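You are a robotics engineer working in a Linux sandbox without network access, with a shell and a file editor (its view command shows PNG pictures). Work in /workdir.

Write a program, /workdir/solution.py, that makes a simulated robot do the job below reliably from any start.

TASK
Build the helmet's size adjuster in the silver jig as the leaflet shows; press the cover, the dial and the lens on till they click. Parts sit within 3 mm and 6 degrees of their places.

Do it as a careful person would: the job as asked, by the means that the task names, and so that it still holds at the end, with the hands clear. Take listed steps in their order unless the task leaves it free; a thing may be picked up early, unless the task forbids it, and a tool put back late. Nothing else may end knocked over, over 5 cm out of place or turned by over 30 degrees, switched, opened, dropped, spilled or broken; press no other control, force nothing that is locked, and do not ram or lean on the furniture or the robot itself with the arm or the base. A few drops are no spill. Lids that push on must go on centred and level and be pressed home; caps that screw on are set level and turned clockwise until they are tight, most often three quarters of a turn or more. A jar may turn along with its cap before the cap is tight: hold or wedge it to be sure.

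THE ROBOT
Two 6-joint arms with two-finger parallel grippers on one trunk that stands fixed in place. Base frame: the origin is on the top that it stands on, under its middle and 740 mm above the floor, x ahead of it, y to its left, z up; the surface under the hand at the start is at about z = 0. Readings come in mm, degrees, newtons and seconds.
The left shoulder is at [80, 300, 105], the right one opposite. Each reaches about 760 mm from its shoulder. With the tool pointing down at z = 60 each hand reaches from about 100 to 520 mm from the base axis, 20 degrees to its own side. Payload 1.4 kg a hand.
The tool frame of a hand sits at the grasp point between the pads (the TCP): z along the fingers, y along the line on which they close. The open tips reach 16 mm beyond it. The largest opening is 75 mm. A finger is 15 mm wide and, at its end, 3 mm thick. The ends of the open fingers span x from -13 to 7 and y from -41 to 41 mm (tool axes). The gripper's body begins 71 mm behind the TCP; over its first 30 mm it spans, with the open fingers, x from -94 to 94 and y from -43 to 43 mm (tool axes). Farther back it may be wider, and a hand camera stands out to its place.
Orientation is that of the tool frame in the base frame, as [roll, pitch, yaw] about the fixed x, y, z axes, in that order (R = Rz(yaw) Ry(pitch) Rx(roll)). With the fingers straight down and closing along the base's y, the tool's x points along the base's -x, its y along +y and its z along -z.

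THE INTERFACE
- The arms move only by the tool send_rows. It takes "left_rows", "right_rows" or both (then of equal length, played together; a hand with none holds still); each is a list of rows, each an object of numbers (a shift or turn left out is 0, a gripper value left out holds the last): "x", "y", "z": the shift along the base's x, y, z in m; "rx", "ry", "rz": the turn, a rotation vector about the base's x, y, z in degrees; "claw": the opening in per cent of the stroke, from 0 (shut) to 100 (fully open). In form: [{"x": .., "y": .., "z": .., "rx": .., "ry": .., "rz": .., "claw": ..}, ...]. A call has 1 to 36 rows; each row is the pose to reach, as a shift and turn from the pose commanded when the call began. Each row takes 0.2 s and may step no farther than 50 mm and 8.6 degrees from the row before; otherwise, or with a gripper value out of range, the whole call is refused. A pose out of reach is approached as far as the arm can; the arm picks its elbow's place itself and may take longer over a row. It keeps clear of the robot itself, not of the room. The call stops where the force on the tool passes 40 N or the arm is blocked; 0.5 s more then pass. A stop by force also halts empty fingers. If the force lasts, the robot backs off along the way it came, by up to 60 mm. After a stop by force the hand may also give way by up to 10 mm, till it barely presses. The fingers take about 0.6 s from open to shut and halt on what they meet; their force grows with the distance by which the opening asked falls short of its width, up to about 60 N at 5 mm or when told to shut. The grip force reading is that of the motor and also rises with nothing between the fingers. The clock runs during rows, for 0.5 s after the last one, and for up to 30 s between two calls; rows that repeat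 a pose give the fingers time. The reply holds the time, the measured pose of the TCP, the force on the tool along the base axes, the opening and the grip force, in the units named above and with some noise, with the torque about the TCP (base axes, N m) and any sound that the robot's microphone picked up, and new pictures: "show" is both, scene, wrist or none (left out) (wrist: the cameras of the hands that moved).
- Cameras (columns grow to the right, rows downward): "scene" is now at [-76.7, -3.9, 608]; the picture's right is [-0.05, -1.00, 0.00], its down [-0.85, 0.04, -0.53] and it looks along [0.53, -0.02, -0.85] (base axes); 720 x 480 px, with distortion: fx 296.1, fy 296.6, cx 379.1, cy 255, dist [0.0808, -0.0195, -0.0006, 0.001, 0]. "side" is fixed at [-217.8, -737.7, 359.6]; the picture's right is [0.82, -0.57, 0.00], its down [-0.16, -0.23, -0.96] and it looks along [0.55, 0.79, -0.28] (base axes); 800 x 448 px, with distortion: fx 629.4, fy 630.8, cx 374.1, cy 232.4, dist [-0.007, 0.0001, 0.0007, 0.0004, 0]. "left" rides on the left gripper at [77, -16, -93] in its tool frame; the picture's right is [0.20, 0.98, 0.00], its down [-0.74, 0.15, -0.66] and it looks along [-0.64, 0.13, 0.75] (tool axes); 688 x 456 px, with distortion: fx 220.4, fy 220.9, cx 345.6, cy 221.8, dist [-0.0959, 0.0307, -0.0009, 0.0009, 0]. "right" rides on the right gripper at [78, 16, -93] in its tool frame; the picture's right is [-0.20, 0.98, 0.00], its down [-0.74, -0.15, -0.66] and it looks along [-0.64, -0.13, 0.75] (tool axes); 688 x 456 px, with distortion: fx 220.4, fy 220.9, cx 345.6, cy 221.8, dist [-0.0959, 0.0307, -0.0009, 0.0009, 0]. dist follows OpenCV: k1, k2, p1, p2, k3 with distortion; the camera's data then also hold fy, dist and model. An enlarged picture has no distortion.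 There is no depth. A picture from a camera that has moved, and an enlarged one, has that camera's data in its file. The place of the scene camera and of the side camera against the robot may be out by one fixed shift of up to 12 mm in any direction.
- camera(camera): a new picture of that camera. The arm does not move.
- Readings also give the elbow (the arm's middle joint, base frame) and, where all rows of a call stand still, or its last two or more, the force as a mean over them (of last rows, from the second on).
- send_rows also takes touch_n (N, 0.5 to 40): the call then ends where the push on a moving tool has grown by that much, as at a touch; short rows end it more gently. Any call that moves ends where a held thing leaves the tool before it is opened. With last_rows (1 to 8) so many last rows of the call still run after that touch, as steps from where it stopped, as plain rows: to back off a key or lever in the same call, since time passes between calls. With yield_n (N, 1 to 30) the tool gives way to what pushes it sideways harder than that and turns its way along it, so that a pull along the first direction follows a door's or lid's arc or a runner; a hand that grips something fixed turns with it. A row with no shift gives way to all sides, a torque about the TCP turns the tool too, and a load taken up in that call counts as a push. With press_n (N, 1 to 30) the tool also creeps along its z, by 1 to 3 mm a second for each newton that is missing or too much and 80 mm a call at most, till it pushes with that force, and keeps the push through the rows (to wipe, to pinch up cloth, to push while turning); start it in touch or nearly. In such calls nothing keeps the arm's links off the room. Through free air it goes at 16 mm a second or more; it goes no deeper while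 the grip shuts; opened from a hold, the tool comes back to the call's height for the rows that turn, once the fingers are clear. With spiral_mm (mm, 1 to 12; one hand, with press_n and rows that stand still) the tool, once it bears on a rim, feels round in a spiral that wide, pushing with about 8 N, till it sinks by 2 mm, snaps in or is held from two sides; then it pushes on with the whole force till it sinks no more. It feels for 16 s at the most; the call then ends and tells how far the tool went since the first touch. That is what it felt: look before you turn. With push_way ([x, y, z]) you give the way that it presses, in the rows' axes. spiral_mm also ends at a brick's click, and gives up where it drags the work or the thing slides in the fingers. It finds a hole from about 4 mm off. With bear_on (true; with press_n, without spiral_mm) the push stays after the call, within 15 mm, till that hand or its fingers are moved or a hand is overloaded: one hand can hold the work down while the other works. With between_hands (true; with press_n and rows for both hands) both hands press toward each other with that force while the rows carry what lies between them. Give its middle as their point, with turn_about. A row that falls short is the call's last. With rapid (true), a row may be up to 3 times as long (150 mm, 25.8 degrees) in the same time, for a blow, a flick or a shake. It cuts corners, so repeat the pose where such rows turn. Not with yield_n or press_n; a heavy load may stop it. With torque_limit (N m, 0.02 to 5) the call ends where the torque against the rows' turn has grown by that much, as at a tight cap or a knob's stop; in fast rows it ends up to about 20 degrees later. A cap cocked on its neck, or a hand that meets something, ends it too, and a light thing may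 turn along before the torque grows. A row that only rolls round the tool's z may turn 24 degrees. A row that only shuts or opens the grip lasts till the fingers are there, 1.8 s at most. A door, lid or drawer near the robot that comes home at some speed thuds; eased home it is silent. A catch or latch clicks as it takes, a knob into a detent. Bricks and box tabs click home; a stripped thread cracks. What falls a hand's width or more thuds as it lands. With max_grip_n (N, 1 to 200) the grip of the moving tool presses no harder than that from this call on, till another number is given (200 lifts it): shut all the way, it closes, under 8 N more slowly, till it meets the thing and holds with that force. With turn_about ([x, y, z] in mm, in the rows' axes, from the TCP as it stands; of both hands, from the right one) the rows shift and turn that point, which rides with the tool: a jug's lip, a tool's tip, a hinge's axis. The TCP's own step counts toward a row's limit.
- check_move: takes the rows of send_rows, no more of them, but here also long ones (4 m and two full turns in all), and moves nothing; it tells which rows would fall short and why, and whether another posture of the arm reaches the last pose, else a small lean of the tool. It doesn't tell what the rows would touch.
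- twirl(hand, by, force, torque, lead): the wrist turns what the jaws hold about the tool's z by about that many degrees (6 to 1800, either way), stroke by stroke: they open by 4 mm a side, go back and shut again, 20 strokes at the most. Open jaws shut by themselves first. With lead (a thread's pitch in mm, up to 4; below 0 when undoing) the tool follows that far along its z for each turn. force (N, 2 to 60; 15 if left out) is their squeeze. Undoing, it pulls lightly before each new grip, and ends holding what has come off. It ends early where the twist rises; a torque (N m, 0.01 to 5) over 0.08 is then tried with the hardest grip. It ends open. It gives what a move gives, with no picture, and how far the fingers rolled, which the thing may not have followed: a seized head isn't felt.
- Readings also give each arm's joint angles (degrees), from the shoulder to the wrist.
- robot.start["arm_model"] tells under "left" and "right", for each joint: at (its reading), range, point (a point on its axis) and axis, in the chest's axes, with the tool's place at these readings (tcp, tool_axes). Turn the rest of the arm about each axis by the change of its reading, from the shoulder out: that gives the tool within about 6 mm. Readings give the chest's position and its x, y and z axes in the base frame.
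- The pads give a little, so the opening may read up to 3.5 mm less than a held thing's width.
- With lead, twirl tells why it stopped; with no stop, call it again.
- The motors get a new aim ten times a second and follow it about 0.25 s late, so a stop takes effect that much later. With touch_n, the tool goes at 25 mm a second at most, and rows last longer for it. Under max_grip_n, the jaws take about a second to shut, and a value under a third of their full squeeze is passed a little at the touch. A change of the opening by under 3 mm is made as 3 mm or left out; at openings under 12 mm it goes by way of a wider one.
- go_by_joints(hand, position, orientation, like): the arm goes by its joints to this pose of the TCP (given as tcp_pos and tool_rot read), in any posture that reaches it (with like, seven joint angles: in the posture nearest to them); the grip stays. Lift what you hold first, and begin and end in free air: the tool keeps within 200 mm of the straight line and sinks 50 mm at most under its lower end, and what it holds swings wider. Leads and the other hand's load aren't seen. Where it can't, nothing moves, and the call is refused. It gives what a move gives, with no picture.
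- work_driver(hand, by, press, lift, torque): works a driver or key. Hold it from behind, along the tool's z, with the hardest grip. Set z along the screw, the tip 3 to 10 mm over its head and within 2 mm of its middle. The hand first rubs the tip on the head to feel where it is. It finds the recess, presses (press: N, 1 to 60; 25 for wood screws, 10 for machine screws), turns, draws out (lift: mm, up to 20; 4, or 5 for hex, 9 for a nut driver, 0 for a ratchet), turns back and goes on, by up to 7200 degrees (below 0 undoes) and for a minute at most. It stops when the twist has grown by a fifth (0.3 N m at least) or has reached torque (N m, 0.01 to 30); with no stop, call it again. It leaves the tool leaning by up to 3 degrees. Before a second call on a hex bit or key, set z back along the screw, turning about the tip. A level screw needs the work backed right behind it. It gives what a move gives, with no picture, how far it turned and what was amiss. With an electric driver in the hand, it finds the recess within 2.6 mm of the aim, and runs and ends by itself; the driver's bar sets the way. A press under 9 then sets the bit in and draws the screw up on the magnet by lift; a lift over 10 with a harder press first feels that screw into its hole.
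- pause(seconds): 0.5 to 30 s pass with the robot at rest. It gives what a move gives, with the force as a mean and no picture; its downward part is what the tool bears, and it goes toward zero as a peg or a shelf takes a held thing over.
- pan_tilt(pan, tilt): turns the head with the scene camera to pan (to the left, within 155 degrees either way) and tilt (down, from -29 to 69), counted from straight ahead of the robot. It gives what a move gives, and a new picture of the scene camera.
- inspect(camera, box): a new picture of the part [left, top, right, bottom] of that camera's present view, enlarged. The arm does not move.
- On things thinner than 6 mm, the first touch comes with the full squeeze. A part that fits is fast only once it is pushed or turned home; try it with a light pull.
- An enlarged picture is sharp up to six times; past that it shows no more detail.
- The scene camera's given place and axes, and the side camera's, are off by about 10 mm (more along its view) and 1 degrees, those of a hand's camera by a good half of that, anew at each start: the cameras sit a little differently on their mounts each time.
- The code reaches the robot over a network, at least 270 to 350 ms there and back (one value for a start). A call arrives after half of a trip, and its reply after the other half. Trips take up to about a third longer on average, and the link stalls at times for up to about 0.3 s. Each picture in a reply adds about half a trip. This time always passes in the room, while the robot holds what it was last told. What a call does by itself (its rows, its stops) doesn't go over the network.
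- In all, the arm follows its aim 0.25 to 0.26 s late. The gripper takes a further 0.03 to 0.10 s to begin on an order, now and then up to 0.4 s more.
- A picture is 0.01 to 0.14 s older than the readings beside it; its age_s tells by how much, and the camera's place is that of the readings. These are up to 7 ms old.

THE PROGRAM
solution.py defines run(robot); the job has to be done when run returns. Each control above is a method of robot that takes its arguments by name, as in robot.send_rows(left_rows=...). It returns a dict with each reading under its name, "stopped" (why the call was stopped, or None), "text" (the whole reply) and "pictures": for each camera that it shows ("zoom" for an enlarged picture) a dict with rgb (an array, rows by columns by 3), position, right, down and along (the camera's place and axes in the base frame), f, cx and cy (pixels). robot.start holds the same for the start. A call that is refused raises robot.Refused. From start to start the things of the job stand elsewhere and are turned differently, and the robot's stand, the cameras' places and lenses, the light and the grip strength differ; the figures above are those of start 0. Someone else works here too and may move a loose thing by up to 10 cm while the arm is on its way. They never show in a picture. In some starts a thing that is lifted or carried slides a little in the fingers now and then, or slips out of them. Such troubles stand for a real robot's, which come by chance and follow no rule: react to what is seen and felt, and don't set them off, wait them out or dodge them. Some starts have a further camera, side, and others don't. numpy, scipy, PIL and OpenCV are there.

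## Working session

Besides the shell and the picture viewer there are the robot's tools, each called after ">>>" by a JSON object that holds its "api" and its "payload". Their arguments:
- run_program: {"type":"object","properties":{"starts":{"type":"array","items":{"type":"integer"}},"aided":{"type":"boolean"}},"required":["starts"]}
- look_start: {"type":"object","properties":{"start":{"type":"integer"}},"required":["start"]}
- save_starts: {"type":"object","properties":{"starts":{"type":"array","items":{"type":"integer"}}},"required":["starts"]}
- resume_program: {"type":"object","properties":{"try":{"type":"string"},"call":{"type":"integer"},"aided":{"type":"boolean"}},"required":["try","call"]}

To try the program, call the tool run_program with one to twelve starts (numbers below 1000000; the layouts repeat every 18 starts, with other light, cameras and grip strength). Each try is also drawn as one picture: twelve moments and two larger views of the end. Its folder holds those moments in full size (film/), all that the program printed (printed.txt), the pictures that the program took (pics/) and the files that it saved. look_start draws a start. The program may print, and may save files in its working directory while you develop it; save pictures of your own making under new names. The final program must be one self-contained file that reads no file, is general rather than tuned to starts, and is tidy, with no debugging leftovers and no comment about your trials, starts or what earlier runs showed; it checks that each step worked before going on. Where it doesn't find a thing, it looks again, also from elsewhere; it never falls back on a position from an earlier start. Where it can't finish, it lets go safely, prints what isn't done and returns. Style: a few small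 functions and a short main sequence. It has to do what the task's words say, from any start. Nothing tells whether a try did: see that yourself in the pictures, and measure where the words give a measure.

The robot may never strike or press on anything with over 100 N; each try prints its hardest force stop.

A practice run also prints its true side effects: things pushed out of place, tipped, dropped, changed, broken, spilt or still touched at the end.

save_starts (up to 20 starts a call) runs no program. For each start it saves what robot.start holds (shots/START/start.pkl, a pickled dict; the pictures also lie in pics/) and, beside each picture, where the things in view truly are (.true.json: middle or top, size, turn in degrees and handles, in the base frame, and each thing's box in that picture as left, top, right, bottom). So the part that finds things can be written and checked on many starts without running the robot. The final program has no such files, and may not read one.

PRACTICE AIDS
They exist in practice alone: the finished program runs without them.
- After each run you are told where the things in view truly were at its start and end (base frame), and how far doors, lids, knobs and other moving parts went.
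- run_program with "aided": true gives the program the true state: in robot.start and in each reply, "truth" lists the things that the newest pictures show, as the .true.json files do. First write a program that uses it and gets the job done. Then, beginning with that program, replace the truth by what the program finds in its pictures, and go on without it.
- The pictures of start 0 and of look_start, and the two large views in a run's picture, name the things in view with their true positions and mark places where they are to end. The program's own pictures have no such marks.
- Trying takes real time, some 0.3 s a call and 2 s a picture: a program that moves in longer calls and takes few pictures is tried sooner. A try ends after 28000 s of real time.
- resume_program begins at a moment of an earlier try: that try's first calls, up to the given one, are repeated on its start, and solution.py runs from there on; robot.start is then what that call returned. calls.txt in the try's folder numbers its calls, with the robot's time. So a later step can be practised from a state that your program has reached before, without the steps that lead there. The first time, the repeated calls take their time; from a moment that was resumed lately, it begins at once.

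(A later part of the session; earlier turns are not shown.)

```bash
cd /workdir && ls && wc -l src/*.py && cat src/a_geom.py src/b_vision.py
```

```text
an1.py
avg.py
build.py
c1.py
c2.py
c3.py
c4.py
c5.py
c6.py
c7.py
c8.py
crop.py
devv.py
exp1.py
exp2.py
exp3.py
exp4.py
exp5.py
exp6.py
gb.py
jig2.pkl
jig3.pkl
jigposes.pkl
mkpano.py
mont.py
ov.py
panos
par.sh
pics
rect.py
reg0.py
runs
shots
show.py
shp0.py
solution.py
src
start0
t1.py
t2.py
t3.py
t4.py
t5.py
t6.py
t7.py
v
worlds
   87 src/a_geom.py
  252 src/b_vision.py
  183 src/c_shapes.py
  210 src/d_arm.py
   45 src/dev0.py
   36 src/devlog.py
  176 src/e_find.py
  156 src/f_plan.py
  378 src/g_job.py
   51 src/kin0.py
 1574 total
import functools
import itertools
import math
import operator
from dataclasses import dataclass, field

import cv2
import numpy as np
from scipy.spatial import ConvexHull
from scipy.spatial.transform import Rotation


# ---------------------------------------------------------------- poses (4 x 4, mm and degrees)

def rot(axis, degrees):
    axis = np.eye(3)["xyz".index(axis)] if isinstance(axis, str) else np.asarray(axis, float)
    return cv2.Rodrigues(axis * math.radians(degrees))[0]


def rotvec(R):
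    return Rotation.from_matrix(R).as_rotvec(degrees=True)


def pose(R=None, p=(0, 0, 0)):
    T = np.eye(4)
    if R is not None:
        T[:3, :3] = R
    T[:3, 3] = p
    return T


def inv(T):
    return pose(T[:3, :3].T, -T[:3, :3].T @ T[:3, 3])


def apply(T, points):
    return np.asarray(points, float) @ T[:3, :3].T + T[:3, 3]


def moved(T, step):
    """T shifted by step[:3] and turned about its own origin by step[3:], both along the outer axes."""
    step = np.r_[step, 0, 0, 0][:6]
    return pose(rot(step[3:], 1) @ T[:3, :3], T[:3, 3] + step[:3])


def gap(A, B):
    """The step that moves A to B."""
    return np.r_[B[:3, 3] - A[:3, 3], rotvec(B[:3, :3] @ A[:3, :3].T)]


def norm(v):
    return float(np.linalg.norm(v))


def unit(v):
    return v / np.maximum(np.linalg.norm(v, axis=-1, keepdims=True), 1e-9)


def yaw_of(T):
    return math.degrees(math.atan2(T[1, 0], T[0, 0]))


def tilt_of(T):
    return math.degrees(math.acos(np.clip(T[2, 2], -1, 1)))


def upright(p, yaw=0.0):
    return pose(rot("z", yaw), p)


def raised(T, height):
    return moved(T, (0, 0, height))


def backed(T, distance):
    """A tool pose drawn back along its fingers."""
    return moved(T, -distance * T[:3, 2])


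def spaced(limit, step):
    """Values from -limit to limit, at most step apart."""
    return np.linspace(-limit, limit, 2 * math.ceil(limit / step) + 1)


def around(points, margin):
    """The points, each moved by margin both ways along each axis."""
    return (np.reshape(points, (-1, 1, 3)) + margin * np.r_[np.eye(3), -np.eye(3)]).reshape(-1, 3)


# ---------------------------------------------------------------- shapes and their fit to pictures

MAP_BORDER = 100


class Shape:
    """The sharp edges of a thing, and the convex solids that it is made of."""

    def __init__(self, spacing=1.0):
        self.spacing = spacing
        self.points, self.tangents = np.zeros((0, 3)), np.zeros((0, 3))
        self.limbs, self.solids = [], []

    def add(self, points, tangents):
        self.points = np.vstack([self.points, points])
        self.tangents = np.vstack([self.tangents, np.broadcast_to(tangents, points.shape)])

    def line(self, *corners):
        for a, b in zip(np.array(corners[:-1], float), np.array(corners[1:], float)):
            n = max(1, int(norm(b - a) / self.spacing + 0.37))
            self.add(a + np.outer((np.arange(n) + 1) / (n + 1), b - a), unit(b - a))

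    def loop(self, corners):
        self.line(*corners, corners[0])

    def circle(self, r, z, x=0.0, y=0.0):
        a = np.linspace(0, 2 * np.pi, 8 * int(r / self.spacing + 1.37), endpoint=False)
        self.add(np.c_[x + r * np.cos(a), y + r * np.sin(a), z + 0 * a], np.c_[-np.sin(a), np.cos(a), 0 * a])

    def solid(self, corners):
        corners = np.array(corners, float)
        faces = np.unique(ConvexHull(corners).equations.round(5), axis=0)
        self.solids.append((faces[:, :3], -faces[:, 3], corners))

    def stack(self, *loops, edges=True):
        """A convex solid through level outlines, given from the bottom up."""
        self.solid(np.vstack(loops))
        if edges:
            for corners in loops:
                self.loop(corners)
            for column in zip(*loops):
                self.line(*column)

    def drum(self, r, bottom, top, x=0.0, y=0.0, limb=True):
        """An upright cylinder; its outline depends on the viewpoint."""
        a = np.linspace(0, 2 * np.pi, 20, endpoint=False)
        self.solid(np.vstack([np.c_[x + r * np.cos(a), y + r * np.sin(a), z + 0 * a] for z in (bottom, top)]))
        if limb:
            self.limbs.append((x, y, r, bottom, top))

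    def beam(self, a, b, r):
        ball = r * unit(np.array(list(itertools.product((-1.0, 0, 1), repeat=3))))
        self.solid(np.r_[a + ball, b + ball])

    def pin(self, r, bottom, top, x=0.0, chamfer=1.25):
        self.drum(r, bottom, top - chamfer, x)
        self.circle(r, top - chamfer, x)
        self.circle(r - chamfer, top, x)

    def bored_top(self, r, bore, z, chamfer):
        """The edges of a ring-shaped top face with both rims chamfered."""
        for radius, level in (r, z - chamfer), (r - chamfer, z), (bore + chamfer, z), (bore, z - chamfer):
            self.circle(radius, level)

    def outline(self, eye):
        """Points and tangents of all edges, for an eye given in the shape's own frame."""
        points, tangents = [self.points], [self.tangents]
        for x, y, r, bottom, top in self.limbs:
            spread = math.acos(min(1.0, r / math.hypot(eye[0] - x, eye[1] - y)))
            z = np.linspace(bottom, top, int((top - bottom) / self.spacing + 2.37))[1:-1]
            for a in math.atan2(eye[1] - y, eye[0] - x) + np.array([-spread, spread]):
                points.append(np.c_[x + r * math.cos(a) + 0 * z, y + r * math.sin(a) + 0 * z, z])
                tangents.append(np.tile([0.0, 0.0, 1.0], (len(z), 1)))
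        return np.vstack(points), np.vstack(tangents)

    def hides(self, points, eye, grow):
        hidden = np.zeros(len(points), bool)
        for normals, offsets, _ in self.solids:
            along = (eye - points) @ normals.T
            t = (offsets + grow - points @ normals.T) / np.where(np.abs(along) < 1e-9, 1e-9, along)
            enter = np.where(along < -1e-9, t, 0).max(axis=1)
            hidden |= np.maximum(enter, 0) < np.where(along > -1e-9, t, 1).min(axis=1)
        return hidden

    def distance(self, points):
        """About how far points lie outside the shape (below 0 inside)."""
        return np.min([(points @ normals.T - offsets).max(axis=-1) for normals, offsets, _ in self.solids], axis=0)

    def join(self, other, T):
        """Take in another shape, which stands upright at T."""
        self.add(apply(T, other.points), other.tangents @ T[:3, :3].T)
        self.limbs += [(*apply(T, (x, y, 0))[:2], r, bottom + T[2, 3], top + T[2, 3])
                       for x, y, r, bottom, top in other.limbs]
        for _, _, corners in other.solids:
            self.solid(apply(T, corners))
        return self

    def corners(self):
        return np.vstack([corners for _, _, corners in self.solids])


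def rect(x0, x1, y0, y1, z, inset=0.0):
    (x0, x1), (y0, y1) = sorted((x0, x1)), sorted((y0, y1))
    return [(x0 + inset, y0 + inset, z), (x1 - inset, y0 + inset, z),
            (x1 - inset, y1 - inset, z), (x0 + inset, y1 - inset, z)]


class View:
    """An undistorted picture, its camera's pose, and the (shape, pose, margin) of what may hide things in it."""

    def __init__(self, picture, T, screens=()):
        self.rgb, self.T, self.screens = picture["rgb"], T, list(screens)
        self.f, self.centre = picture["f"], np.array([picture["cx"], picture["cy"]])
        mix = np.array([[1 / 3, 1, 0.5], [1 / 3, -1, 0.5], [1 / 3, 0, -1]], np.float32)
        self.image = cv2.GaussianBlur(self.rgb.astype(np.float32) @ mix, (0, 0), 0.8)
        self.size = np.array(self.rgb.shape[1::-1])
        self.grain = float(np.median(np.linalg.norm(self.image[::4, 2::4] - self.image[::4, :-2:4], axis=2))) / 2

    def project(self, points):
        c = apply(inv(self.T), points)
        return c[:, :2] / np.maximum(c[:, 2:], 1.0) * self.f + self.centre, c

    def rays(self, pixels):
        flat = (np.atleast_2d(pixels) - self.centre) / self.f
        return unit(np.c_[flat, np.ones(len(flat))] @ self.T[:3, :3].T)

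    def on_level(self, pixels, z):
        rays = self.rays(pixels)
        return self.T[:3, 3] + rays * np.abs((z - self.T[2, 3]) / (rays[:, 2:] + 1e-9))

    def contains(self, pixels, border=3):
        return ((pixels >= border) & (pixels < self.size - border)).all(axis=1)

    def visible(self, shape, T, most=10000):
        """The edge points and tangents of a shape that show in the picture, in the shape's frame."""
        eye = self.T[:3, 3]
        points, tangents = shape.outline(apply(inv(T), eye))
        keep = np.flatnonzero(self.contains(self.project(apply(T, points))[0]))
        keep = keep[::len(keep) // most + 1]
        for other, place, grow in [(shape, T, -0.08)] + self.screens:
            to_other = inv(place)
            keep = keep[~other.hides(apply(to_other @ T, points[keep]), apply(to_other, eye), grow)]
        return points[keep], tangents[keep]

    def edge_frames(self, points, tangents):
        """Pixels and unit normals of edge points, and the pixels that each moves across its edge per mm."""
        pixels, c = self.project(points)
        along = unit(self.project(points + 0.1 * tangents)[0] - pixels)
        normals = np.c_[-along[:, 1], along[:, 0]]
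        slope = np.c_[normals, -(normals * c[:, :2]).sum(axis=1) / c[:, 2]] * self.f / c[:, 2:]
        return pixels, normals, slope @ self.T[:3, :3].T

    def edges_across(self, pixels, normals, reach):
        """Offsets and strengths (0 to 1) of the picture's edges along each normal."""
        steps = np.arange(-reach - 2, reach + 3, dtype=np.float32)
        along = np.c_[normals[:, 1], -normals[:, 0]]
        profile = 0
        for side in (-1.5, 0, 1.5):
            at = ((pixels + side * along)[:, None] + steps[:, None] * normals[:, None]).astype(np.float32)
            profile = profile + cv2.remap(self.image, at[..., 0], at[..., 1], cv2.INTER_LINEAR,
                                          borderMode=cv2.BORDER_REPLICATE) / 3
        slope = np.linalg.norm(profile[:, 2:] - profile[:, :-2], axis=2) / 2
        before, g, after = slope[:, :-2], slope[:, 1:-1], slope[:, 2:]
        offsets = steps[2:-2] + np.clip(0.5 * (before - after) / np.minimum(before + after - 2 * g, -1e-6), -0.5, 0.5)
        strength = g ** 2 / (g ** 2 + (0.6 + 2 * self.grain) ** 2)
        rival = cv2.dilate(g, np.ones((1, 11), np.uint8))
        return offsets, strength * np.sqrt(g / (rival + 1e-6)) * ((g >= before) & (g > after))

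    def match(self, points, tangents, spread):
        """For each edge point: how far the picture's edge lies from it, how sure that is, and its slope."""
        pixels, normals, slope = self.edge_frames(points, tangents)
        offsets, strength = self.edges_across(pixels, normals, int(2.5 * spread + 2))
        likely = strength * np.exp(-0.5 * (offsets / spread) ** 2)
        total = likely.sum(axis=1)
        return (likely * offsets).sum(axis=1) / (total + 1e-9), total / (total + 0.3), slope, likely.max(axis=1)

    def slide(self, shape, T, reach):
        """T shifted level, by up to about reach mm, to where most of its edges show; and the evidence for it."""
        points, tangents = self.visible(shape, T, 500)
        if len(points) < 10:
            return T, 0.0
        pixels, normals, _ = self.edge_frames(apply(T, points), tangents @ T[:3, :3].T)
        middle = apply(T, points.mean(axis=0))
        pixel, c = self.project(middle[None])
        r = min(int(reach * self.f / c[0, 2] / 2) + 1, MAP_BORDER)
        kinds = np.round(np.arctan2(normals[:, 1], normals[:, 0]) / np.pi * len(self.maps)).astype(int) % len(self.maps)
        distinct = np.unique((pixels // 4) @ (1e2, 1e6) + kinds, return_index=True)[1]
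        sums = np.zeros((2, 2 * r + 1, 2 * r + 1), np.float32)
        lengthwise = np.abs(tangents[distinct, 0]) > 0.7
        for group, k, (u, v) in zip(lengthwise, kinds[distinct], (pixels[distinct] / 2).astype(int) + MAP_BORDER - r):
            sums[int(group)] += self.maps[k, v:v + 2 * r + 1, u:u + 2 * r + 1]
        sums -= 0.08 * np.bincount(lengthwise, minlength=2)[:, None, None]
        votes = 2 * np.sqrt(sums.clip(0.1).prod(axis=0))
        v, u = np.unravel_index(votes.argmax(), votes.shape)
        shift = self.on_level(pixel + [2 * (u - r), 2 * (v - r)], middle[2])[0] - middle
        return moved(T, shift), votes.max() * c[0, 2] / self.f

    def maps(self):
        maps = edge_maps(cv2.resize(self.image, None, fx=0.5, fy=0.5, interpolation=cv2.INTER_AREA), 1 + 2 * self.grain)
        return np.pad(maps, ((0, 0), (MAP_BORDER, MAP_BORDER), (MAP_BORDER, MAP_BORDER)))


def edge_maps(image, faint, kinds=12):
    """For each direction, how clearly an edge with that normal passes near each pixel (about 0 to 1)."""
    gx, gy = cv2.Sobel(image, -1, 1, 0, scale=1 / 8), cv2.Sobel(image, -1, 0, 1, scale=1 / 8)
    xx, yy, xy = (gx * gx).sum(axis=2), (gy * gy).sum(axis=2), (gx * gy).sum(axis=2)
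    power, angle = xx + yy, 0.5 * np.arctan2(2 * xy, xx - yy)
    strength = power / (power + faint ** 2 + 0.7 * cv2.blur(power, (7, 7)))
    maps = [cv2.dilate(strength * np.cos(angle - k * np.pi / kinds) ** 12, np.ones((2, 2), np.uint8))
            for k in range(kinds)]
    return np.array([m - 0.6 * cv2.blur(m, (15, 15)) for m in (cv2.GaussianBlur(m, (0, 0), 0.7) for m in maps)])


def fit(shape, views, T, doubt, spreads=(6, 4, 3, 2, 1.5, 1, 1), prior=None):
    """Fit a pose to the edges in the views. doubt: how far (mm, degrees) it may be from the prior, along and about
    its own axes. Returns the pose and the share of the visible edges that the pictures confirm."""
    prior = T if prior is None else prior
    axes = np.kron(np.eye(2), prior[:3, :3])
    stiffness = axes @ np.diag(1 / np.square(doubt, dtype=float)) @ axes.T
    share = 0.0
    for k, spread in enumerate(spreads):
        if k % 3 == 0:
            seen = [(view,) + view.visible(shape, T) for view in views]
            seen = [item for item in seen if len(item[1]) > 5]
            if not seen:
                return T, 0.0
        for _ in range(3):
            H, b, support = stiffness.copy(), stiffness @ gap(T, prior), []
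            for view, points, tangents in seen:
                arms = points @ T[:3, :3].T
                offsets, weights, slope, best = view.match(arms + T[:3, 3], tangents @ T[:3, :3].T, spread)
                J = np.c_[slope, np.radians(np.cross(arms, slope))]
                weights = weights * min(1.0, 200 / len(points)) / spread ** 2
                H += J.T @ (J * weights[:, None])
                b += J.T @ (weights * offsets)
                support.append(best)
            T = moved(T, np.linalg.solve(H, b))
            share = float(np.concatenate(support).mean())
    return T, share


def locate(shape, view, T, reach, doubt, turn=0.0, leans=((0, 0, 0),)):
    """Like fit, but for a thing that may lie up to reach mm and turn degrees away from T, and lean in other ways."""
    sight, middle = T[:3, 3] - view.T[:3, 3], shape.points.mean(axis=0)
    starts = [view.slide(shape, moved(T @ pose(R, middle - R @ middle), unit(sight) * depth), reach)
              for depth in spaced(2 * doubt[2], norm(sight) / 120 + 3) for lean in leans
              for a in spaced(turn, min(3, 200 / np.abs(shape.points).max())) for R in [rot(lean, 1) @ rot("z", a)]]
    starts.sort(key=lambda start: -start[1])
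    return max((fit(shape, [view], view.slide(shape, S, 2)[0], doubt) for S, _ in starts[:4]), key=lambda f: f[1])
```

```bash
cd /workdir && cat src/c_shapes.py src/d_arm.py
```

```text
# ---------------------------------------------------------------- the things (mm; x along the length, z up)

def jig_shape(pad=(90.0, 127.0), pad_side=14.0, pad_tops=(14.55, 17.15), pin=115.0, pin_top=24.85):
    s = Shape()
    s.stack(rect(-144, 144, -39, 39, 0), rect(-144, 144, -39, 39, 11.9), edges=False)
    for end, top in zip((-1, 1), pad_tops):
        s.stack(*(rect(end * pad[0], end * pad[1], -pad_side, pad_side, z) for z in (12, top)))
        s.pin(2.5, top, pin_top, end * pin)
        for side in (-1, 1):
            s.circle(3.84, 12.1, end * 135, side * 30)
            for x0, x1, y0 in (29, 38.5, 16.5), (38.5, 45, 13):
                block = end * x0, end * x1, side * y0, side * 23
                s.stack(rect(*block, 12), rect(*block, 16.4), rect(*block, 18, inset=1.5))
    return s


def rail_tray_shape():
    s = Shape(2.0)
    s.stack(*(rect(-85, 85, -57.5, 57.5, z) for z in (0, 4)))
    for x in -49, 29:
        s.stack(*(rect(x - 4, x + 4, -51, 51, z) for z in (4, 12)))
    for x, y in itertools.product((-77, 77), (-50, 50)):
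        s.circle(3.8, 4.5, x, y)
    return s


def peg_tray_shape():
    s = Shape(2.0)
    s.stack(*(rect(-89.5, 89.5, -24, 24, z) for z in (0, 6)))
    for x, r in (-60, 5), (0, 9), (60, 8):
        s.drum(r, 6, 14, x)
        s.circle(r, 6.1, x)
    for x, y in itertools.product((-83, 83), (-18, 18)):
        s.circle(3.8, 6.5, x, y)
    return s


def leaflet_shape(half=209.5, run=0.56, foot=4.6, frame=7.65):
    """The leaning leaflet; its origin is the middle of its front foot."""
    s = Shape(3.0)
    s.solid(rect(-half, half, -2, 191, 0) + rect(-half, half, 263 * run, 191, 265))
    for inset in 0, frame:
        s.line(*[(k * (half - inset), z * run - 2.5, foot + z) for k, z in ((-1, 120), (-1, inset), (1, inset), (1, 120))])
    return s


def stand_shape():
    """The robot's own stand: the mast, and the feet and plates of the arms."""
    s = Shape()
    s.drum(54, 0, 48, limb=False)
    s.drum(45, 48, 110, limb=False)
    s.solid(rect(-35, 20, -22, 22, 110) + rect(-150, -70, -25, 25, 400))
    for k in (-1, 1):
        s.stack(rect(25, 95, k * 200, k * 400, 0), rect(25, 95, k * 200, k * 400, 2), edges=False)
        s.drum(42, 2, 60, 60, k * 300, limb=False)
        s.drum(62, 60, 140, 60, k * 300, limb=False)
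        for a, b in ((25, 208), (25, 270)), ((95, 210), (95, 270)), ((33, 200), (87, 200)):
            s.line((a[0], k * a[1], 2.05), (b[0], k * b[1], 2.05))
        for x, y in itertools.product((40, 80), (210, 250)):
            s.circle(3, 2.05, x, k * y)
    return s


def housing_shape(end=38.0, side=16.1, inner=12.67, floor=2.5, wall=10.77, chamfer=1.0, post=26.0):
    s = Shape()
    s.stack(rect(-end, end, -side, side, 0), rect(-end, end, -side, side, floor), edges=False)
    s.loop(rect(-end, end, -side, side, 0.1))
    s.pin(2.5, floor, post)
    section = [(side, floor), (side, wall - chamfer), (side - chamfer, wall),
               (inner + chamfer, wall), (inner, wall - chamfer), (inner, floor)]
    for k in (-1, 1):
        s.line((k * end, -inner, floor), (k * end, inner, floor))
        ends = [[(x, k * y, z) for y, z in section] for x in (-end, end)]
        s.solid(ends[0] + ends[1])
        for corners in ends + list(zip(*ends))[1:5]:
            s.line(*corners)
    return s


def band_shape(end=75.5, side=11.9, thick=2.5, hole=(-64.7, 3.6), slot=(18.4, 68.6, 8.6),
               block=(-22.9, -3.8, 6.05, 14.1)):
    s = Shape()
    x0, x1, y = slot
    for piece in (-end, x0, -side, side), (x0, x1, -side, -y), (x0, x1, y, side), (x1, end, -side, side):
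        s.stack(rect(*piece, 0), rect(*piece, thick), edges=False)
    for z in (0, thick):
        s.loop(rect(-end, end, -side, side, z))
        s.line((x0, y, z), (x0, -y, z), (x1, -y, z), (x1, y, z))
    s.circle(hole[1], thick, hole[0])
    s.stack(*(rect(block[0], block[1], -block[2], block[2], z) for z in (thick, block[3])))
    return s


def cover_shape(end=37.9, side=19.38, under=7.45, top=9.8, hole=6.6, tab=(25.2, 19.0)):
    s = Shape()
    s.stack(rect(-end, end, -side, side, under), rect(-end, end, -side, side, top))
    s.circle(hole, top)
    for k in (-1, 1):
        s.stack(*(rect(-tab[0], tab[0], k * 16.6, k * tab[1], z) for z in (0, under)))
    return s


def pinion_shape(r=5.85, bore=2.92, top=23.3, chamfer=0.5):
    s = Shape(0.5)
    s.drum(6.8, 0, 6.5, limb=False)
    s.drum(r, 8, top - chamfer - 0.1)
    s.bored_top(r, bore, top, chamfer)
    return s


def ring_shape(root=10.83, tip=12.4, bore=6.35, top=7.0, chamfer=0.5, foot=0.55):
    s = Shape(0.5)
    s.drum(11.4, 1.5, top - 1.5, limb=False)
    a, r = np.radians(np.arange(0, 360, 9)), np.tile([root, tip], 20)
    for z in foot, top - chamfer:
        s.loop(list(np.c_[r * np.cos(a), r * np.sin(a), z + 0 * a]))
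    s.circle(bore + chamfer, top)
    s.circle(bore, top - chamfer)
    return s


def spacer_shape(r=9.5, bore=6.35, top=5.0, chamfer=0.5, foot=0.5):
    s = Shape(0.5)
    s.drum(r, foot, top - chamfer - 0.1)
    s.circle(r, foot)
    s.bored_top(r, bore, top, chamfer)
    return s


def dial_shape(r=17.22, recess=10.98, top=19.0, chamfer=0.6):
    s = Shape(0.7)
    s.drum(17.7, 0, 12, limb=False)
    s.drum(r, 13, top - chamfer - 0.1)
    s.bored_top(r, recess, top, chamfer)
    return s


def board_shape(r=10.39, cell=6.05, top=9.3, lamp=(2.54, 10.8), foot=0.1):
    s = Shape(0.5)
    s.drum(r, foot, top)
    s.drum(lamp[0], top, lamp[1], limb=False)
    for z in foot, cell, top:
        s.circle(r, z)
    s.circle(*lamp)
    return s


def lens_shape(r=14.5, wall=7.8, crown=(13.45, 10.25), foot=0.55):
    s = Shape(0.7)
    s.drum(r, foot, wall)
    s.drum(crown[0] - 3, wall, 11.0, limb=False)
    for radius, z in (r, foot), (r, wall), crown:
        s.circle(radius, z)
    return s


def sketch(bore, *steps):
    """How a toothed round part looks from afar: smooth steps (radius, bottom, top) and a bore."""
    s = Shape(0.7)
    for r, bottom, top in steps:
        s.drum(r, bottom, top)
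        s.circle(r + 0.05, bottom)
        s.circle(r + 0.05, top)
    for z in steps[0][1], steps[-1][2]:
        s.circle(bore, z)
    return s


def finger_shape(opening):
    """Both fingers in the tool frame, with those edges that the hand's camera sees against the background."""
    s = Shape()
    for k in (-1, 1):
        outer_tip, kink, heel, tip, back_tip, bend, back, root = (
            (x, k * (opening / 2 + y), z) for x, y, z in
            [(5.6, 2.83, 16.44), (5.57, 7.58, -10.69), (5.58, 25.24, -53.01), (5.79, -0.54, 15.4),
             (-5.21, -0.06, 15.98), (-16.19, -0.07, 4.79), (-49.9, 2.13, -32.32), (6.03, 3.15, -53.06)])
        s.line(heel, kink, outer_tip, tip, back_tip, bend, back)
        waist = [(x, k * (opening / 2 + y), -10) for x in (5.5, -31) for y in (0.9, 7.5)]
        s.solid(waist + [outer_tip, tip, back_tip, bend, np.add(back_tip, (0, k * 2.8, 0))])
        s.solid(waist + [heel, root, back] + [(-60, k * (opening / 2 + y), -55) for y in (3, 25)])
    return s


# ---------------------------------------------------------------- the arms

FLIP = np.diag([-1.0, 1.0, -1.0])
WRIST_TO_TCP = np.array([44.0, 0.0, 166.3])
UPPER_ARM, FOREARM, FOREARM_BEND = 264.0, 252.2, 13.8
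JOINT_RANGE = np.array([(-145, -85, 30, -87, -85, -117), (145, 115, 172, 87, 85, 117)])
FINGERTIP = np.array([0.0, 0.0, 16.0])


class Trouble(Exception):
    """A step did not work out."""


def downward(yaw=0.0, tilt=0.0):
    """The tool pointing down; tilt leans the fingers away from the hand's camera."""
    return rot("z", yaw) @ rot("y", -tilt) @ FLIP


class Camera:
    def __init__(self, robot, name):
        self.robot, self.name = robot, name
        self.lens = robot.start["pictures"][name]

    @staticmethod
    def pose_of(picture):
        axes = Rotation.from_matrix(np.c_[picture["right"], picture["down"], picture["along"]])
        return pose(axes.as_matrix(), picture["position"])

    def enlarge(self, points):
        """A picture of the part of the view that holds these points, given in the camera's frame."""
        lens, size = self.lens, np.array(self.lens["rgb"].shape[1::-1])
        flat = np.clip(points[:, :2] / np.maximum(points[:, 2:], 1), -1.6, 1.6)
        K = np.array([[lens["f"], 0, lens["cx"]], [0, lens["fy"], lens["cy"]], [0, 0, 1]])
        pixels = cv2.projectPoints(np.c_[flat, np.ones(len(flat))], np.zeros(3), np.zeros(3), K,
                                   np.array(lens["dist"]))[0][:, 0].clip(0, size)
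        extent = size * np.clip((np.ptp(pixels, axis=0) / size).max(), 1 / 6, 1)
        corner = np.clip((pixels.min(axis=0) + pixels.max(axis=0) - extent) / 2, 0, size - extent)
        box = [int(v) for v in np.r_[corner, corner + extent]]
        return self.robot.inspect(camera=self.name, box=box)["pictures"]["zoom"]

    def panorama(self):
        """One sharp picture of the whole bench, pieced together from enlarged ones that are brought to one exposure."""
        f, left, top, width, height = 950.0, -1.02, -0.44, 0.68, 0.48
        rgb = np.zeros((int(2 * height * f), int(3 * width * f), 3), np.float32)
        for u, v in itertools.product(left + width * np.array([1, 0, 2]), (top + height, top)):
            tile = self.enlarge(np.array(rect(u - 0.02, u + width + 0.02, v - 0.01, v + height + 0.01, 1)))
            k = f / tile["f"]
            shift = np.array([[k, 0, -left * f - k * tile["cx"]], [0, k, -top * f - k * tile["cy"]]])
            piece = cv2.warpAffine(tile["rgb"], shift, rgb.shape[1::-1], flags=cv2.INTER_CUBIC) + np.float32(1)
            covered = cv2.warpAffine(np.ones_like(tile["rgb"][..., 0]), shift, rgb.shape[1::-1])
            covered = cv2.erode(covered, np.ones((7, 7), np.uint8)) > 0
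            shared = covered & (rgb[..., 0] > 0)
            gain = np.median(rgb[shared] / piece[shared], axis=0) if shared.any() else 1
            rgb[covered & ~shared] = gain * piece[covered & ~shared]
        return View({"rgb": rgb, "f": f, "cx": -left * f, "cy": -top * f}, self.pose_of(tile))


class Arm:
    """One arm. Its poses are where the hand truly is: the readings, corrected by what its camera has seen."""

    def __init__(self, robot, side):
        self.robot, self.side, self.sign = robot, side, 1 if side == "left" else -1
        self.shoulder = np.array([60.0, 300.0 * self.sign, 105.0])
        self.camera = Camera(robot, side)
        self.reply, self.error = robot.start, np.zeros(6)
        self.clicked = self.oriented = False
        self.mount = inv(self.reading()) @ Camera.pose_of(self.camera.lens)

    def posture(self, T):
        """Swing, radius and height of the wrist, and pitch, lean and roll of the hand, for a tool pose."""
        x, y, z = apply(T, -WRIST_TO_TCP) - self.shoulder
        swing = math.degrees(math.atan2(y, x))
        M = rot("z", -swing) @ T[:3, :3] @ FLIP
        angles = math.atan2(M[0, 2], M[2, 2]), math.asin(np.clip(-M[1, 2], -1, 1)), math.atan2(M[1, 0], M[1, 1])
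        return np.r_[swing, math.hypot(x, y), z, np.degrees(angles)]

    def tool(self, posture):
        swing, radius, height, pitch, lean, roll = posture
        R = rot("z", swing) @ rot("y", pitch) @ rot("x", lean) @ rot("z", roll) @ FLIP
        return pose(R, self.shoulder + rot("z", swing) @ [radius, 0, height] + R @ WRIST_TO_TCP)

    def joints(self, T):
        """The six joint angles for a tool pose, or None if the arm is too short."""
        swing, radius, height, pitch, lean, roll = self.posture(T) - self.error
        u, v = radius - 20 + 74 * math.sin(math.radians(pitch)), height + 74 * math.cos(math.radians(pitch))
        span = math.hypot(u, v)
        if not 100 < span < UPPER_ARM + FOREARM - 8:
            return None
        shoulder = math.degrees(math.atan2(u, v) - math.acos((UPPER_ARM ** 2 + span ** 2 - FOREARM ** 2)
                                                             / (2 * UPPER_ARM * span)))
        elbow = FOREARM_BEND + math.degrees(math.acos((span ** 2 - UPPER_ARM ** 2 - FOREARM ** 2)
                                                      / (2 * UPPER_ARM * FOREARM)))
        return np.array([swing, shoulder, elbow, pitch + 180 - shoulder - elbow, lean, roll])

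    def slack(self, T):
        """How far, in degrees, the joints stay from their limits at a tool pose; below 0 out of reach."""
        joints = self.joints(T)
        return -1.0 if joints is None else min((joints - JOINT_RANGE[0]).min(), (JOINT_RANGE[1] - joints).min())

    def bones(self, T):
        """Shoulder, elbow, both wrist joints and the back of the gripper, for a tool pose within reach."""
        swing, shoulder, _, _, _, _ = self.joints(T)
        turn, wrist = rot("z", swing), apply(T, -WRIST_TO_TCP)
        root = self.shoulder + turn @ (20, 0, 0)
        return np.array([root, root + turn @ rot("y", shoulder) @ (0, 0, UPPER_ARM),
                         wrist + turn @ rot("y", self.posture(T)[3]) @ (0, 0, 74), wrist, apply(T, (-44, 0, -110))])

    def bulk(self):
        """The room that the arm takes up now."""
        s, T = Shape(), self.pose()
        bones = self.bones(T)
        for a, b, r in zip(bones, bones[1:], (30, 46, 46, 46)):
            s.beam(a, b, r)
        s.solid(apply(T, rect(-25, 25, -60, 60, 35) + rect(-110, 110, -70, 70, -70) + rect(-110, 110, -70, 70, -120)))
        return s

    def reading(self):
        angles = self.reply[self.side + "_tool_rot"]
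        return pose(Rotation.from_euler("xyz", angles, degrees=True).as_matrix(), self.reply[self.side + "_tcp_pos"])

    def pose(self):
        return self.tool(self.posture(self.reading()) + self.error)

    def opening(self):
        return self.reply[self.side + "_opening"]

    def load(self):
        """How hard the hand bears down."""
        return self.reply[self.side + "_ft_force"][2]

    def correct(self, seen, known):
        """Take in that a thing whose pose is known was seen at another pose."""
        self.error = self.posture(known @ inv(seen) @ self.pose()) - self.posture(self.reading())

    def look(self, points, screens=()):
        T = self.pose()
        picture = self.camera.enlarge(apply(inv(T @ self.mount), points))
        return View(picture, T @ self.mount, [(finger_shape(self.opening()), T, 0.7), *screens])

    def calibrate(self):
        """Find how the camera sits on the hand, from a picture of the fingers."""
        fingers = finger_shape(self.opening())
        picture = self.camera.enlarge(apply(inv(self.mount), around([(0, -40, 0), (0, 40, 0)], 25)))
        T, share = locate(fingers, View(picture, self.mount), np.eye(4), 25, (7, 7, 7, 0.6, 0.6, 0.6))
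        if share > 0.7:
            self.mount = inv(T) @ self.mount
        return share > 0.7

    def lifted(self, T, height, radius=math.inf):
        """T raised to at least this height, and drawn in to this radius, or as far as the arm's reach asks for."""
        posture = self.posture(raised(T, max(0, height - T[2, 3])))
        posture[1] = min(posture[1], radius)
        while self.slack(self.tool(posture)) < 2 and posture[1] > 250:
            posture[1] -= 5
        return self.tool(posture)

    def between(self, A, B, pace=1.0):
        """Tool poses from A to B, a row apart."""
        a, b = self.posture(A), self.posture(B)
        probes = [self.tool(a + (b - a) * k / 8) for k in range(9)]
        steps = np.array([gap(P, Q) for P, Q in zip(probes, probes[1:])]).reshape(-1, 2, 3)
        n = math.ceil(8 * (np.linalg.norm(steps, axis=2) / (40 * pace, 7.5)).max() - 1e-4)
        return [self.tool(a + (b - a) * k / n) for k in range(1, n + 1)]

    def send(self, steps, opening=None, **options):
        """Play rows, given as steps from the present pose. Returns why they were stopped, if they were."""
        claw = {} if opening is None else {"claw": float(np.clip(opening / 0.755, 0, 100))}
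        rows = [dict(zip(("x", "y", "z", "rx", "ry", "rz"), map(float, np.r_[s[:3] / 1000, s[3:]])), **claw)
                for s in steps]
        try:
            self.reply = self.robot.send_rows(**{self.side + "_rows": rows}, **options)
        except self.robot.Refused as refusal:
            raise Trouble(f"a move was refused ({refusal})")
        self.clicked |= "heard: snap" in self.reply["text"]
        return self.reply["stopped"]

    def follow(self, poses, opening=None):
        aims, start = [self.tool(self.posture(T) - self.error) for T in poses], self.reading()
        for k in range(0, len(aims), 35):
            chunk = aims[k:k + 35]
            if self.send([gap(start, T) for T in chunk + chunk[-1:]], opening):
                raise Trouble(f"the {self.side} arm was stopped ({self.reply['stopped']})")
            start = chunk[-1]

    def move(self, T, pace=0.4):
        self.follow(self.between(self.pose(), T, pace))

    def settle(self, T, within, height, turn=0.8, tries=7):
        """Go to T and correct till the fingertips are within so many mm of their place, or bear on something."""
        for _ in range(tries):
            now = self.pose()
            miss = np.r_[apply(T, FINGERTIP) - apply(now, FINGERTIP), gap(now, T)[3:]]
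            level = norm(miss[3:5]) < 1.0 and abs(miss[5]) < turn
            if level and norm(miss[:2]) < within and abs(miss[2]) < height or self.load() > 6 and miss[2] < 0:
                return
            self.move(moved(now, miss[:3]) if level else T)

    def press(self, force, rows=8, **options):
        return self.send([np.zeros(6)] * rows, press_n=force, push_way=[0, 0, -1], **options)

    def ease(self):
        """Take back a push, till the hand barely presses."""
        for _ in range(6):
            if self.load() > 2.5:
                self.send([np.r_[0, 0, 0.7 * self.load() * k, 0, 0, 0] for k in (0.5, 1, 1)])

    def grip(self, opening):
        self.send([np.zeros(6)] * 3, opening)
```

```bash
cd /workdir && cat src/e_find.py
```

```text
# ---------------------------------------------------------------- finding things in a picture of the bench

LEVEL = (np.eye(3),)
LEANING = LEVEL + tuple(rot(rot("z", a)[0], 22) for a in range(0, 360, 45))
PROPPED = (tuple(rot("y", pitch) for pitch in (0, 6, -6, 12, -12, 17, -17))
           + tuple(rot("y", pitch) @ rot("x", roll) for pitch in (0, 8, -8) for roll in (22, -22, 48, -48)))
TOPPLED = LEVEL + tuple(rot("z", a) @ rot("y", 92) for a in range(0, 360, 15))


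@dataclass(eq=False)
class Thing:
    name: str
    shape: Shape
    colour: tuple = None  # least and greatest hue, saturation and brightness, against the bench top
    edge: float = 0.0     # it shows a straight edge at least this long (0: it is round)
    rests: tuple = LEVEL  # the ways in which it may lie
    pose: np.ndarray = None
    clarity: float = 0.0  # how well it showed there; from 1 on there is little doubt
    misses: list = field(default_factory=list)  # places where a closer look didn't find it

    def distance(self, points):
        return self.shape.distance(apply(inv(self.pose), points))


class Search:
    """Finds things in a view, one after the other; the edges of those found no longer count for the rest."""

    def __init__(self, view, masks):
        self.view, self.masks = view, masks
        self.claimed = np.zeros(view.rgb.shape[:2], np.uint8)
        grid = np.mgrid[:view.size[0]:12, :view.size[1]:12].reshape(2, -1).T
        bench = grid[self.in_range(view.on_level(grid, 0))]
        white = np.median(view.rgb[bench[:, 1], bench[:, 0]], axis=0)
        self.hsv = cv2.cvtColor(cv2.GaussianBlur(np.float32(view.rgb / white), (0, 0), 1), cv2.COLOR_RGB2HSV)
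        self.scale = view.f / np.median(view.project(view.on_level(bench, 0))[1][:, 2])
        grey = np.uint8(np.clip(view.rgb.mean(axis=2) / white.mean() * 160, 0, 255))
        self.segments = cv2.createLineSegmentDetector(cv2.LSD_REFINE_STD, 0.8, 0.6, 0.8).detect(grey)[0]

    def in_sight(self, points):
        eye = self.view.T[:3, 3]
        return ~np.any([shape.hides(apply(inv(T), points + (0, 0, 6)), apply(inv(T), eye), grow)
                        for shape, T, grow in self.masks], axis=0)

    def in_range(self, points):
        return (points[:, 0] > -30) & (points[:, 0] < 670) & (np.abs(points[:, 1]) < 600) & self.in_sight(points)

    def at(self, image, pixels):
        u, v = np.clip(pixels, 0, self.view.size - 1).astype(int).T
        return image[v, u]

    def claim(self, thing):
        points = apply(thing.pose, self.view.visible(thing.shape, thing.pose)[0])
        for pixel in self.view.project(points)[0].astype(int):
            cv2.circle(self.claimed, pixel, 3, 1, -1)
        for _, _, corners in thing.shape.solids:
            hull = cv2.convexHull(np.int32(self.view.project(apply(thing.pose, corners))[0]))
            cv2.polylines(self.claimed, [hull], True, 1, 5)
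        rows, columns = np.nonzero(self.claimed)
        self.view.maps[:, rows // 2 + MAP_BORDER, columns // 2 + MAP_BORDER] = 0

    def likeness(self, thing):
        """For each pixel, the share of its surroundings that has the thing's colour, or else has edges."""
        if thing.colour is None:
            image = cv2.resize(self.view.maps.max(axis=0)[MAP_BORDER:-MAP_BORDER, MAP_BORDER:-MAP_BORDER],
                               self.view.size)
        else:
            hue, low, high = self.hsv[..., 0], *np.reshape(thing.colour, (3, 2)).T
            image = ((hue - low[0]) % 360 <= high[0] - low[0]) & cv2.inRange(self.hsv[..., 1:], low[1:], high[1:]) > 0
        return cv2.GaussianBlur(np.float32(image), (0, 0), 6 * self.scale)

    def spot_guesses(self, thing, likeness):
        spots = likeness - cv2.blur(likeness, (int(60 * self.scale),) * 2)
        peaks = np.argwhere((spots == cv2.dilate(spots, np.ones((15, 15), np.uint8))) & (spots > 0.04))[:, ::-1]
        peaks = peaks[self.in_range(self.view.on_level(peaks, 5))]
        for pixel in peaks[np.argsort(-self.at(spots, peaks))[:8 if thing.colour else 50]]:
            for R in thing.rests:
                yield pixel, R

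    def edge_guesses(self, thing):
        for ends in np.reshape(self.segments, (-1, 2, 2)):
            a, b = self.view.on_level(ends, 5)
            if norm(a - b) < thing.edge or not self.in_range((a + b)[None] / 2)[0]:
                continue
            if self.at(self.claimed, np.linspace(*ends, 10)).mean() > 0.7:
                continue
            nx, ny, nz = np.cross(*self.view.rays(ends))
            for R, sense in itertools.product(thing.rests, (-1, 1)):
                swing = math.acos(np.clip(-nz * R[2, 0] / R[0, 0] / math.hypot(nx, ny), -1, 1))
                yield ends.mean(axis=0), rot("z", math.degrees(math.atan2(ny, nx) + sense * swing)) @ R

    def set_down(self, shape, T, supports):
        """T moved along the line of sight to the lowest place where the shape sinks into nothing."""
        sight, points = T[:3, 3] - self.view.T[:3, 3], apply(T, np.r_[shape.points[::3], shape.points[::3] + (0, 0, 2)])
        lifts = np.arange(0, 30, 0.5) - apply(T, shape.corners())[:, 2].min()
        near = [thing for thing in supports if thing.distance(points).min() < 30]
        for step in np.outer(lifts, sight / sight[2]):
            if all(thing.distance(points + step).min() > -1 for thing in near):
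                break
        return moved(T, step)

    def find(self, thing, supports):
        """How clearly the picture shows a thing, and its most likely pose (or None)."""
        view, shape, likeness = self.view, thing.shape, self.likeness(thing)
        middle, corners = shape.points.mean(axis=0), shape.corners()

        def weighed(T, reach):
            T, evidence = view.slide(shape, T, reach)
            centre = apply(T, middle[None])
            tint = min(1, self.at(likeness, view.project(centre)[0])[0] / 0.15) if thing.colour else 1
            facing = min(1, T[:3, 2] @ unit(view.T[:3, 3] - centre[0]) / 0.5) if thing.edge else 1
            odds = (1 if tilt_of(T) < 18 else 0.9) * 0.5 ** sum(norm(T[:2, 3] - p[:2]) < 15 for p in thing.misses)
            return evidence * tint * facing * odds * self.in_range(centre)[0], T

        rough = []
        for pixel, R in self.edge_guesses(thing) if thing.edge else self.spot_guesses(thing, likeness):
            T = pose(R, view.on_level(pixel, (R @ middle)[2] - (corners @ R[2]).min())[0] - R @ middle)
            rough.append(weighed(T, np.abs(corners).max() - thing.edge / 2 + 5 if thing.edge else 6 + 0.6 * corners.max()))
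        fits, tried = [(0.35, None)], []
        for _, T in sorted(rough, key=lambda guess: -guess[0]):
            if len(tried) < 12 and all(norm(gap(T, other)) > 4 for other in tried):
                tried.append(T)
                tilt, rise = (5, 8) if thing.rests is PROPPED else (0.3, 0.5) if tilt_of(T) < 1 else (4, 2)
                for rise, spreads in (rise, (4, 3, 2)), (1, (2, 1.5, 1, 1)):
                    T = view.slide(shape, self.set_down(shape, T, supports), 4)[0]
                    T, share = fit(shape, [view], T, (4, 4, rise, tilt, tilt, 5), spreads)
                if getattr(self, 'verbose', 0): print(thing.name, T[:3, 3], round(yaw_of(T)), round(tilt_of(T)), round(share, 2), round(weighed(T, 0)[0], 1), self.in_sight(apply(T, corners)).mean())  #DEV
                if share > 0.4:
                    shown = self.in_sight(apply(T, corners)).mean()
                    fits.append((weighed(T, 0)[0] * share * shown ** 2 / (1.15 * math.sqrt(corners.max())), T))
        self.fits = sorted(fits, key=lambda found: -found[0])  #DEV
        return max(fits, key=lambda found: found[0])


@dataclass(eq=False)
class Part(Thing):
    detail: Shape = None     # its shape for close looks
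    seat: np.ndarray = None  # its place in the jig
    turns: tuple = (0,)      # the turns that leave it looking the same
    grip: tuple = None       # where the fingertips take it (x, z), and its width there
    entry: float = 0.0       # this high above its seat it begins to go in
    push: tuple = None       # for pressing it till it clicks: the fingers' opening, and the level that they bear on
    fitted: bool = False
    attempts: list = field(default_factory=list)  # arm and tool orientation of each pick that hasn't succeeded


def fixtures():
    return [Thing("robot", stand_shape(), pose=np.eye(4), clarity=math.inf),
            Thing("leaflet", leaflet_shape(), edge=150),
            Thing("jig", jig_shape(), edge=100),
            Thing("rail tray", rail_tray_shape(), (200, 228, 0.11, 0.3, 0.3, 0.85), edge=60),
            Thing("peg tray", peg_tray_shape(), (200, 228, 0.11, 0.3, 0.2, 0.85), edge=60)]


def parts():
    """The parts, in the leaflet's order."""
    def part(name, detail, colour, seat, turns, grip, entry, rests=LEVEL, shape=None, **more):
        return Part(name, shape or detail, colour, rests=rests, detail=detail, seat=upright(seat[:3], seat[3]),
                    turns=turns, grip=grip, entry=entry, **more)

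    any_way = tuple(range(0, 360, 15))
    return [
        part("housing", housing_shape(), (0, 360, 0, 0.15, 0, 0.56), (0, 0, 12, 0), (0, 180), (0, 3, 32.2), 6, edge=25),
        part("left band", band_shape(), None, (-50.4, 0, 14.7, 0), (0,), (-13.4, 6, 12.1), 10.2, PROPPED, edge=40),
        part("right band", band_shape(), None, (50.4, 0, 17.3, 180), (0,), (-13.4, 6, 12.1), 7.6, PROPPED, edge=40),
        part("pinion", pinion_shape(), None, (0, 0, 14.5, 0), any_way, (0, 11, 11.7), 23.5, TOPPLED,
             sketch(3, (6.7, 0, 7), (5.7, 7, 23.2))),
        part("cover", cover_shape(), (190, 210, 0.22, 1, 0.4, 2), (0, 0, 15.9, 0), (0, 180), (0, 3.5, 38.8), 14.5, edge=25,
             push=(21, 9.8)),
        part("ratchet ring", ring_shape(), (14, 35, 0.35, 1, 0.4, 2), (0, 0, 25.85, 0), any_way, (0, 1.8, 24.4), 12, LEANING,
             sketch(6.6, (11.6, 0.5, 6.8))),
        part("spacer", spacer_shape(), (33, 52, 0.35, 1, 0.3, 1.5), (0, 0, 32.85, 0), any_way, (0, 1, 19), 5, LEANING),
        part("dial", dial_shape(), (262, 292, 0.14, 1, 0.3, 2), (0, 0, 26.9, 0), any_way, (0, 7, 36), 11, push=(0, 15)),
        part("lamp board", board_shape(), (115, 155, 0.13, 1, 0.3, 2), (0, 0, 41.8, 0), any_way, (0, 5, 20.8), 4.2),
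        part("lens", lens_shape(), (345, 372, 0.4, 1, 0.4, 2), (0, 0, 45.9, 0), any_way, (0, 2.5, 29), 6.7, push=(0, 12))]
```

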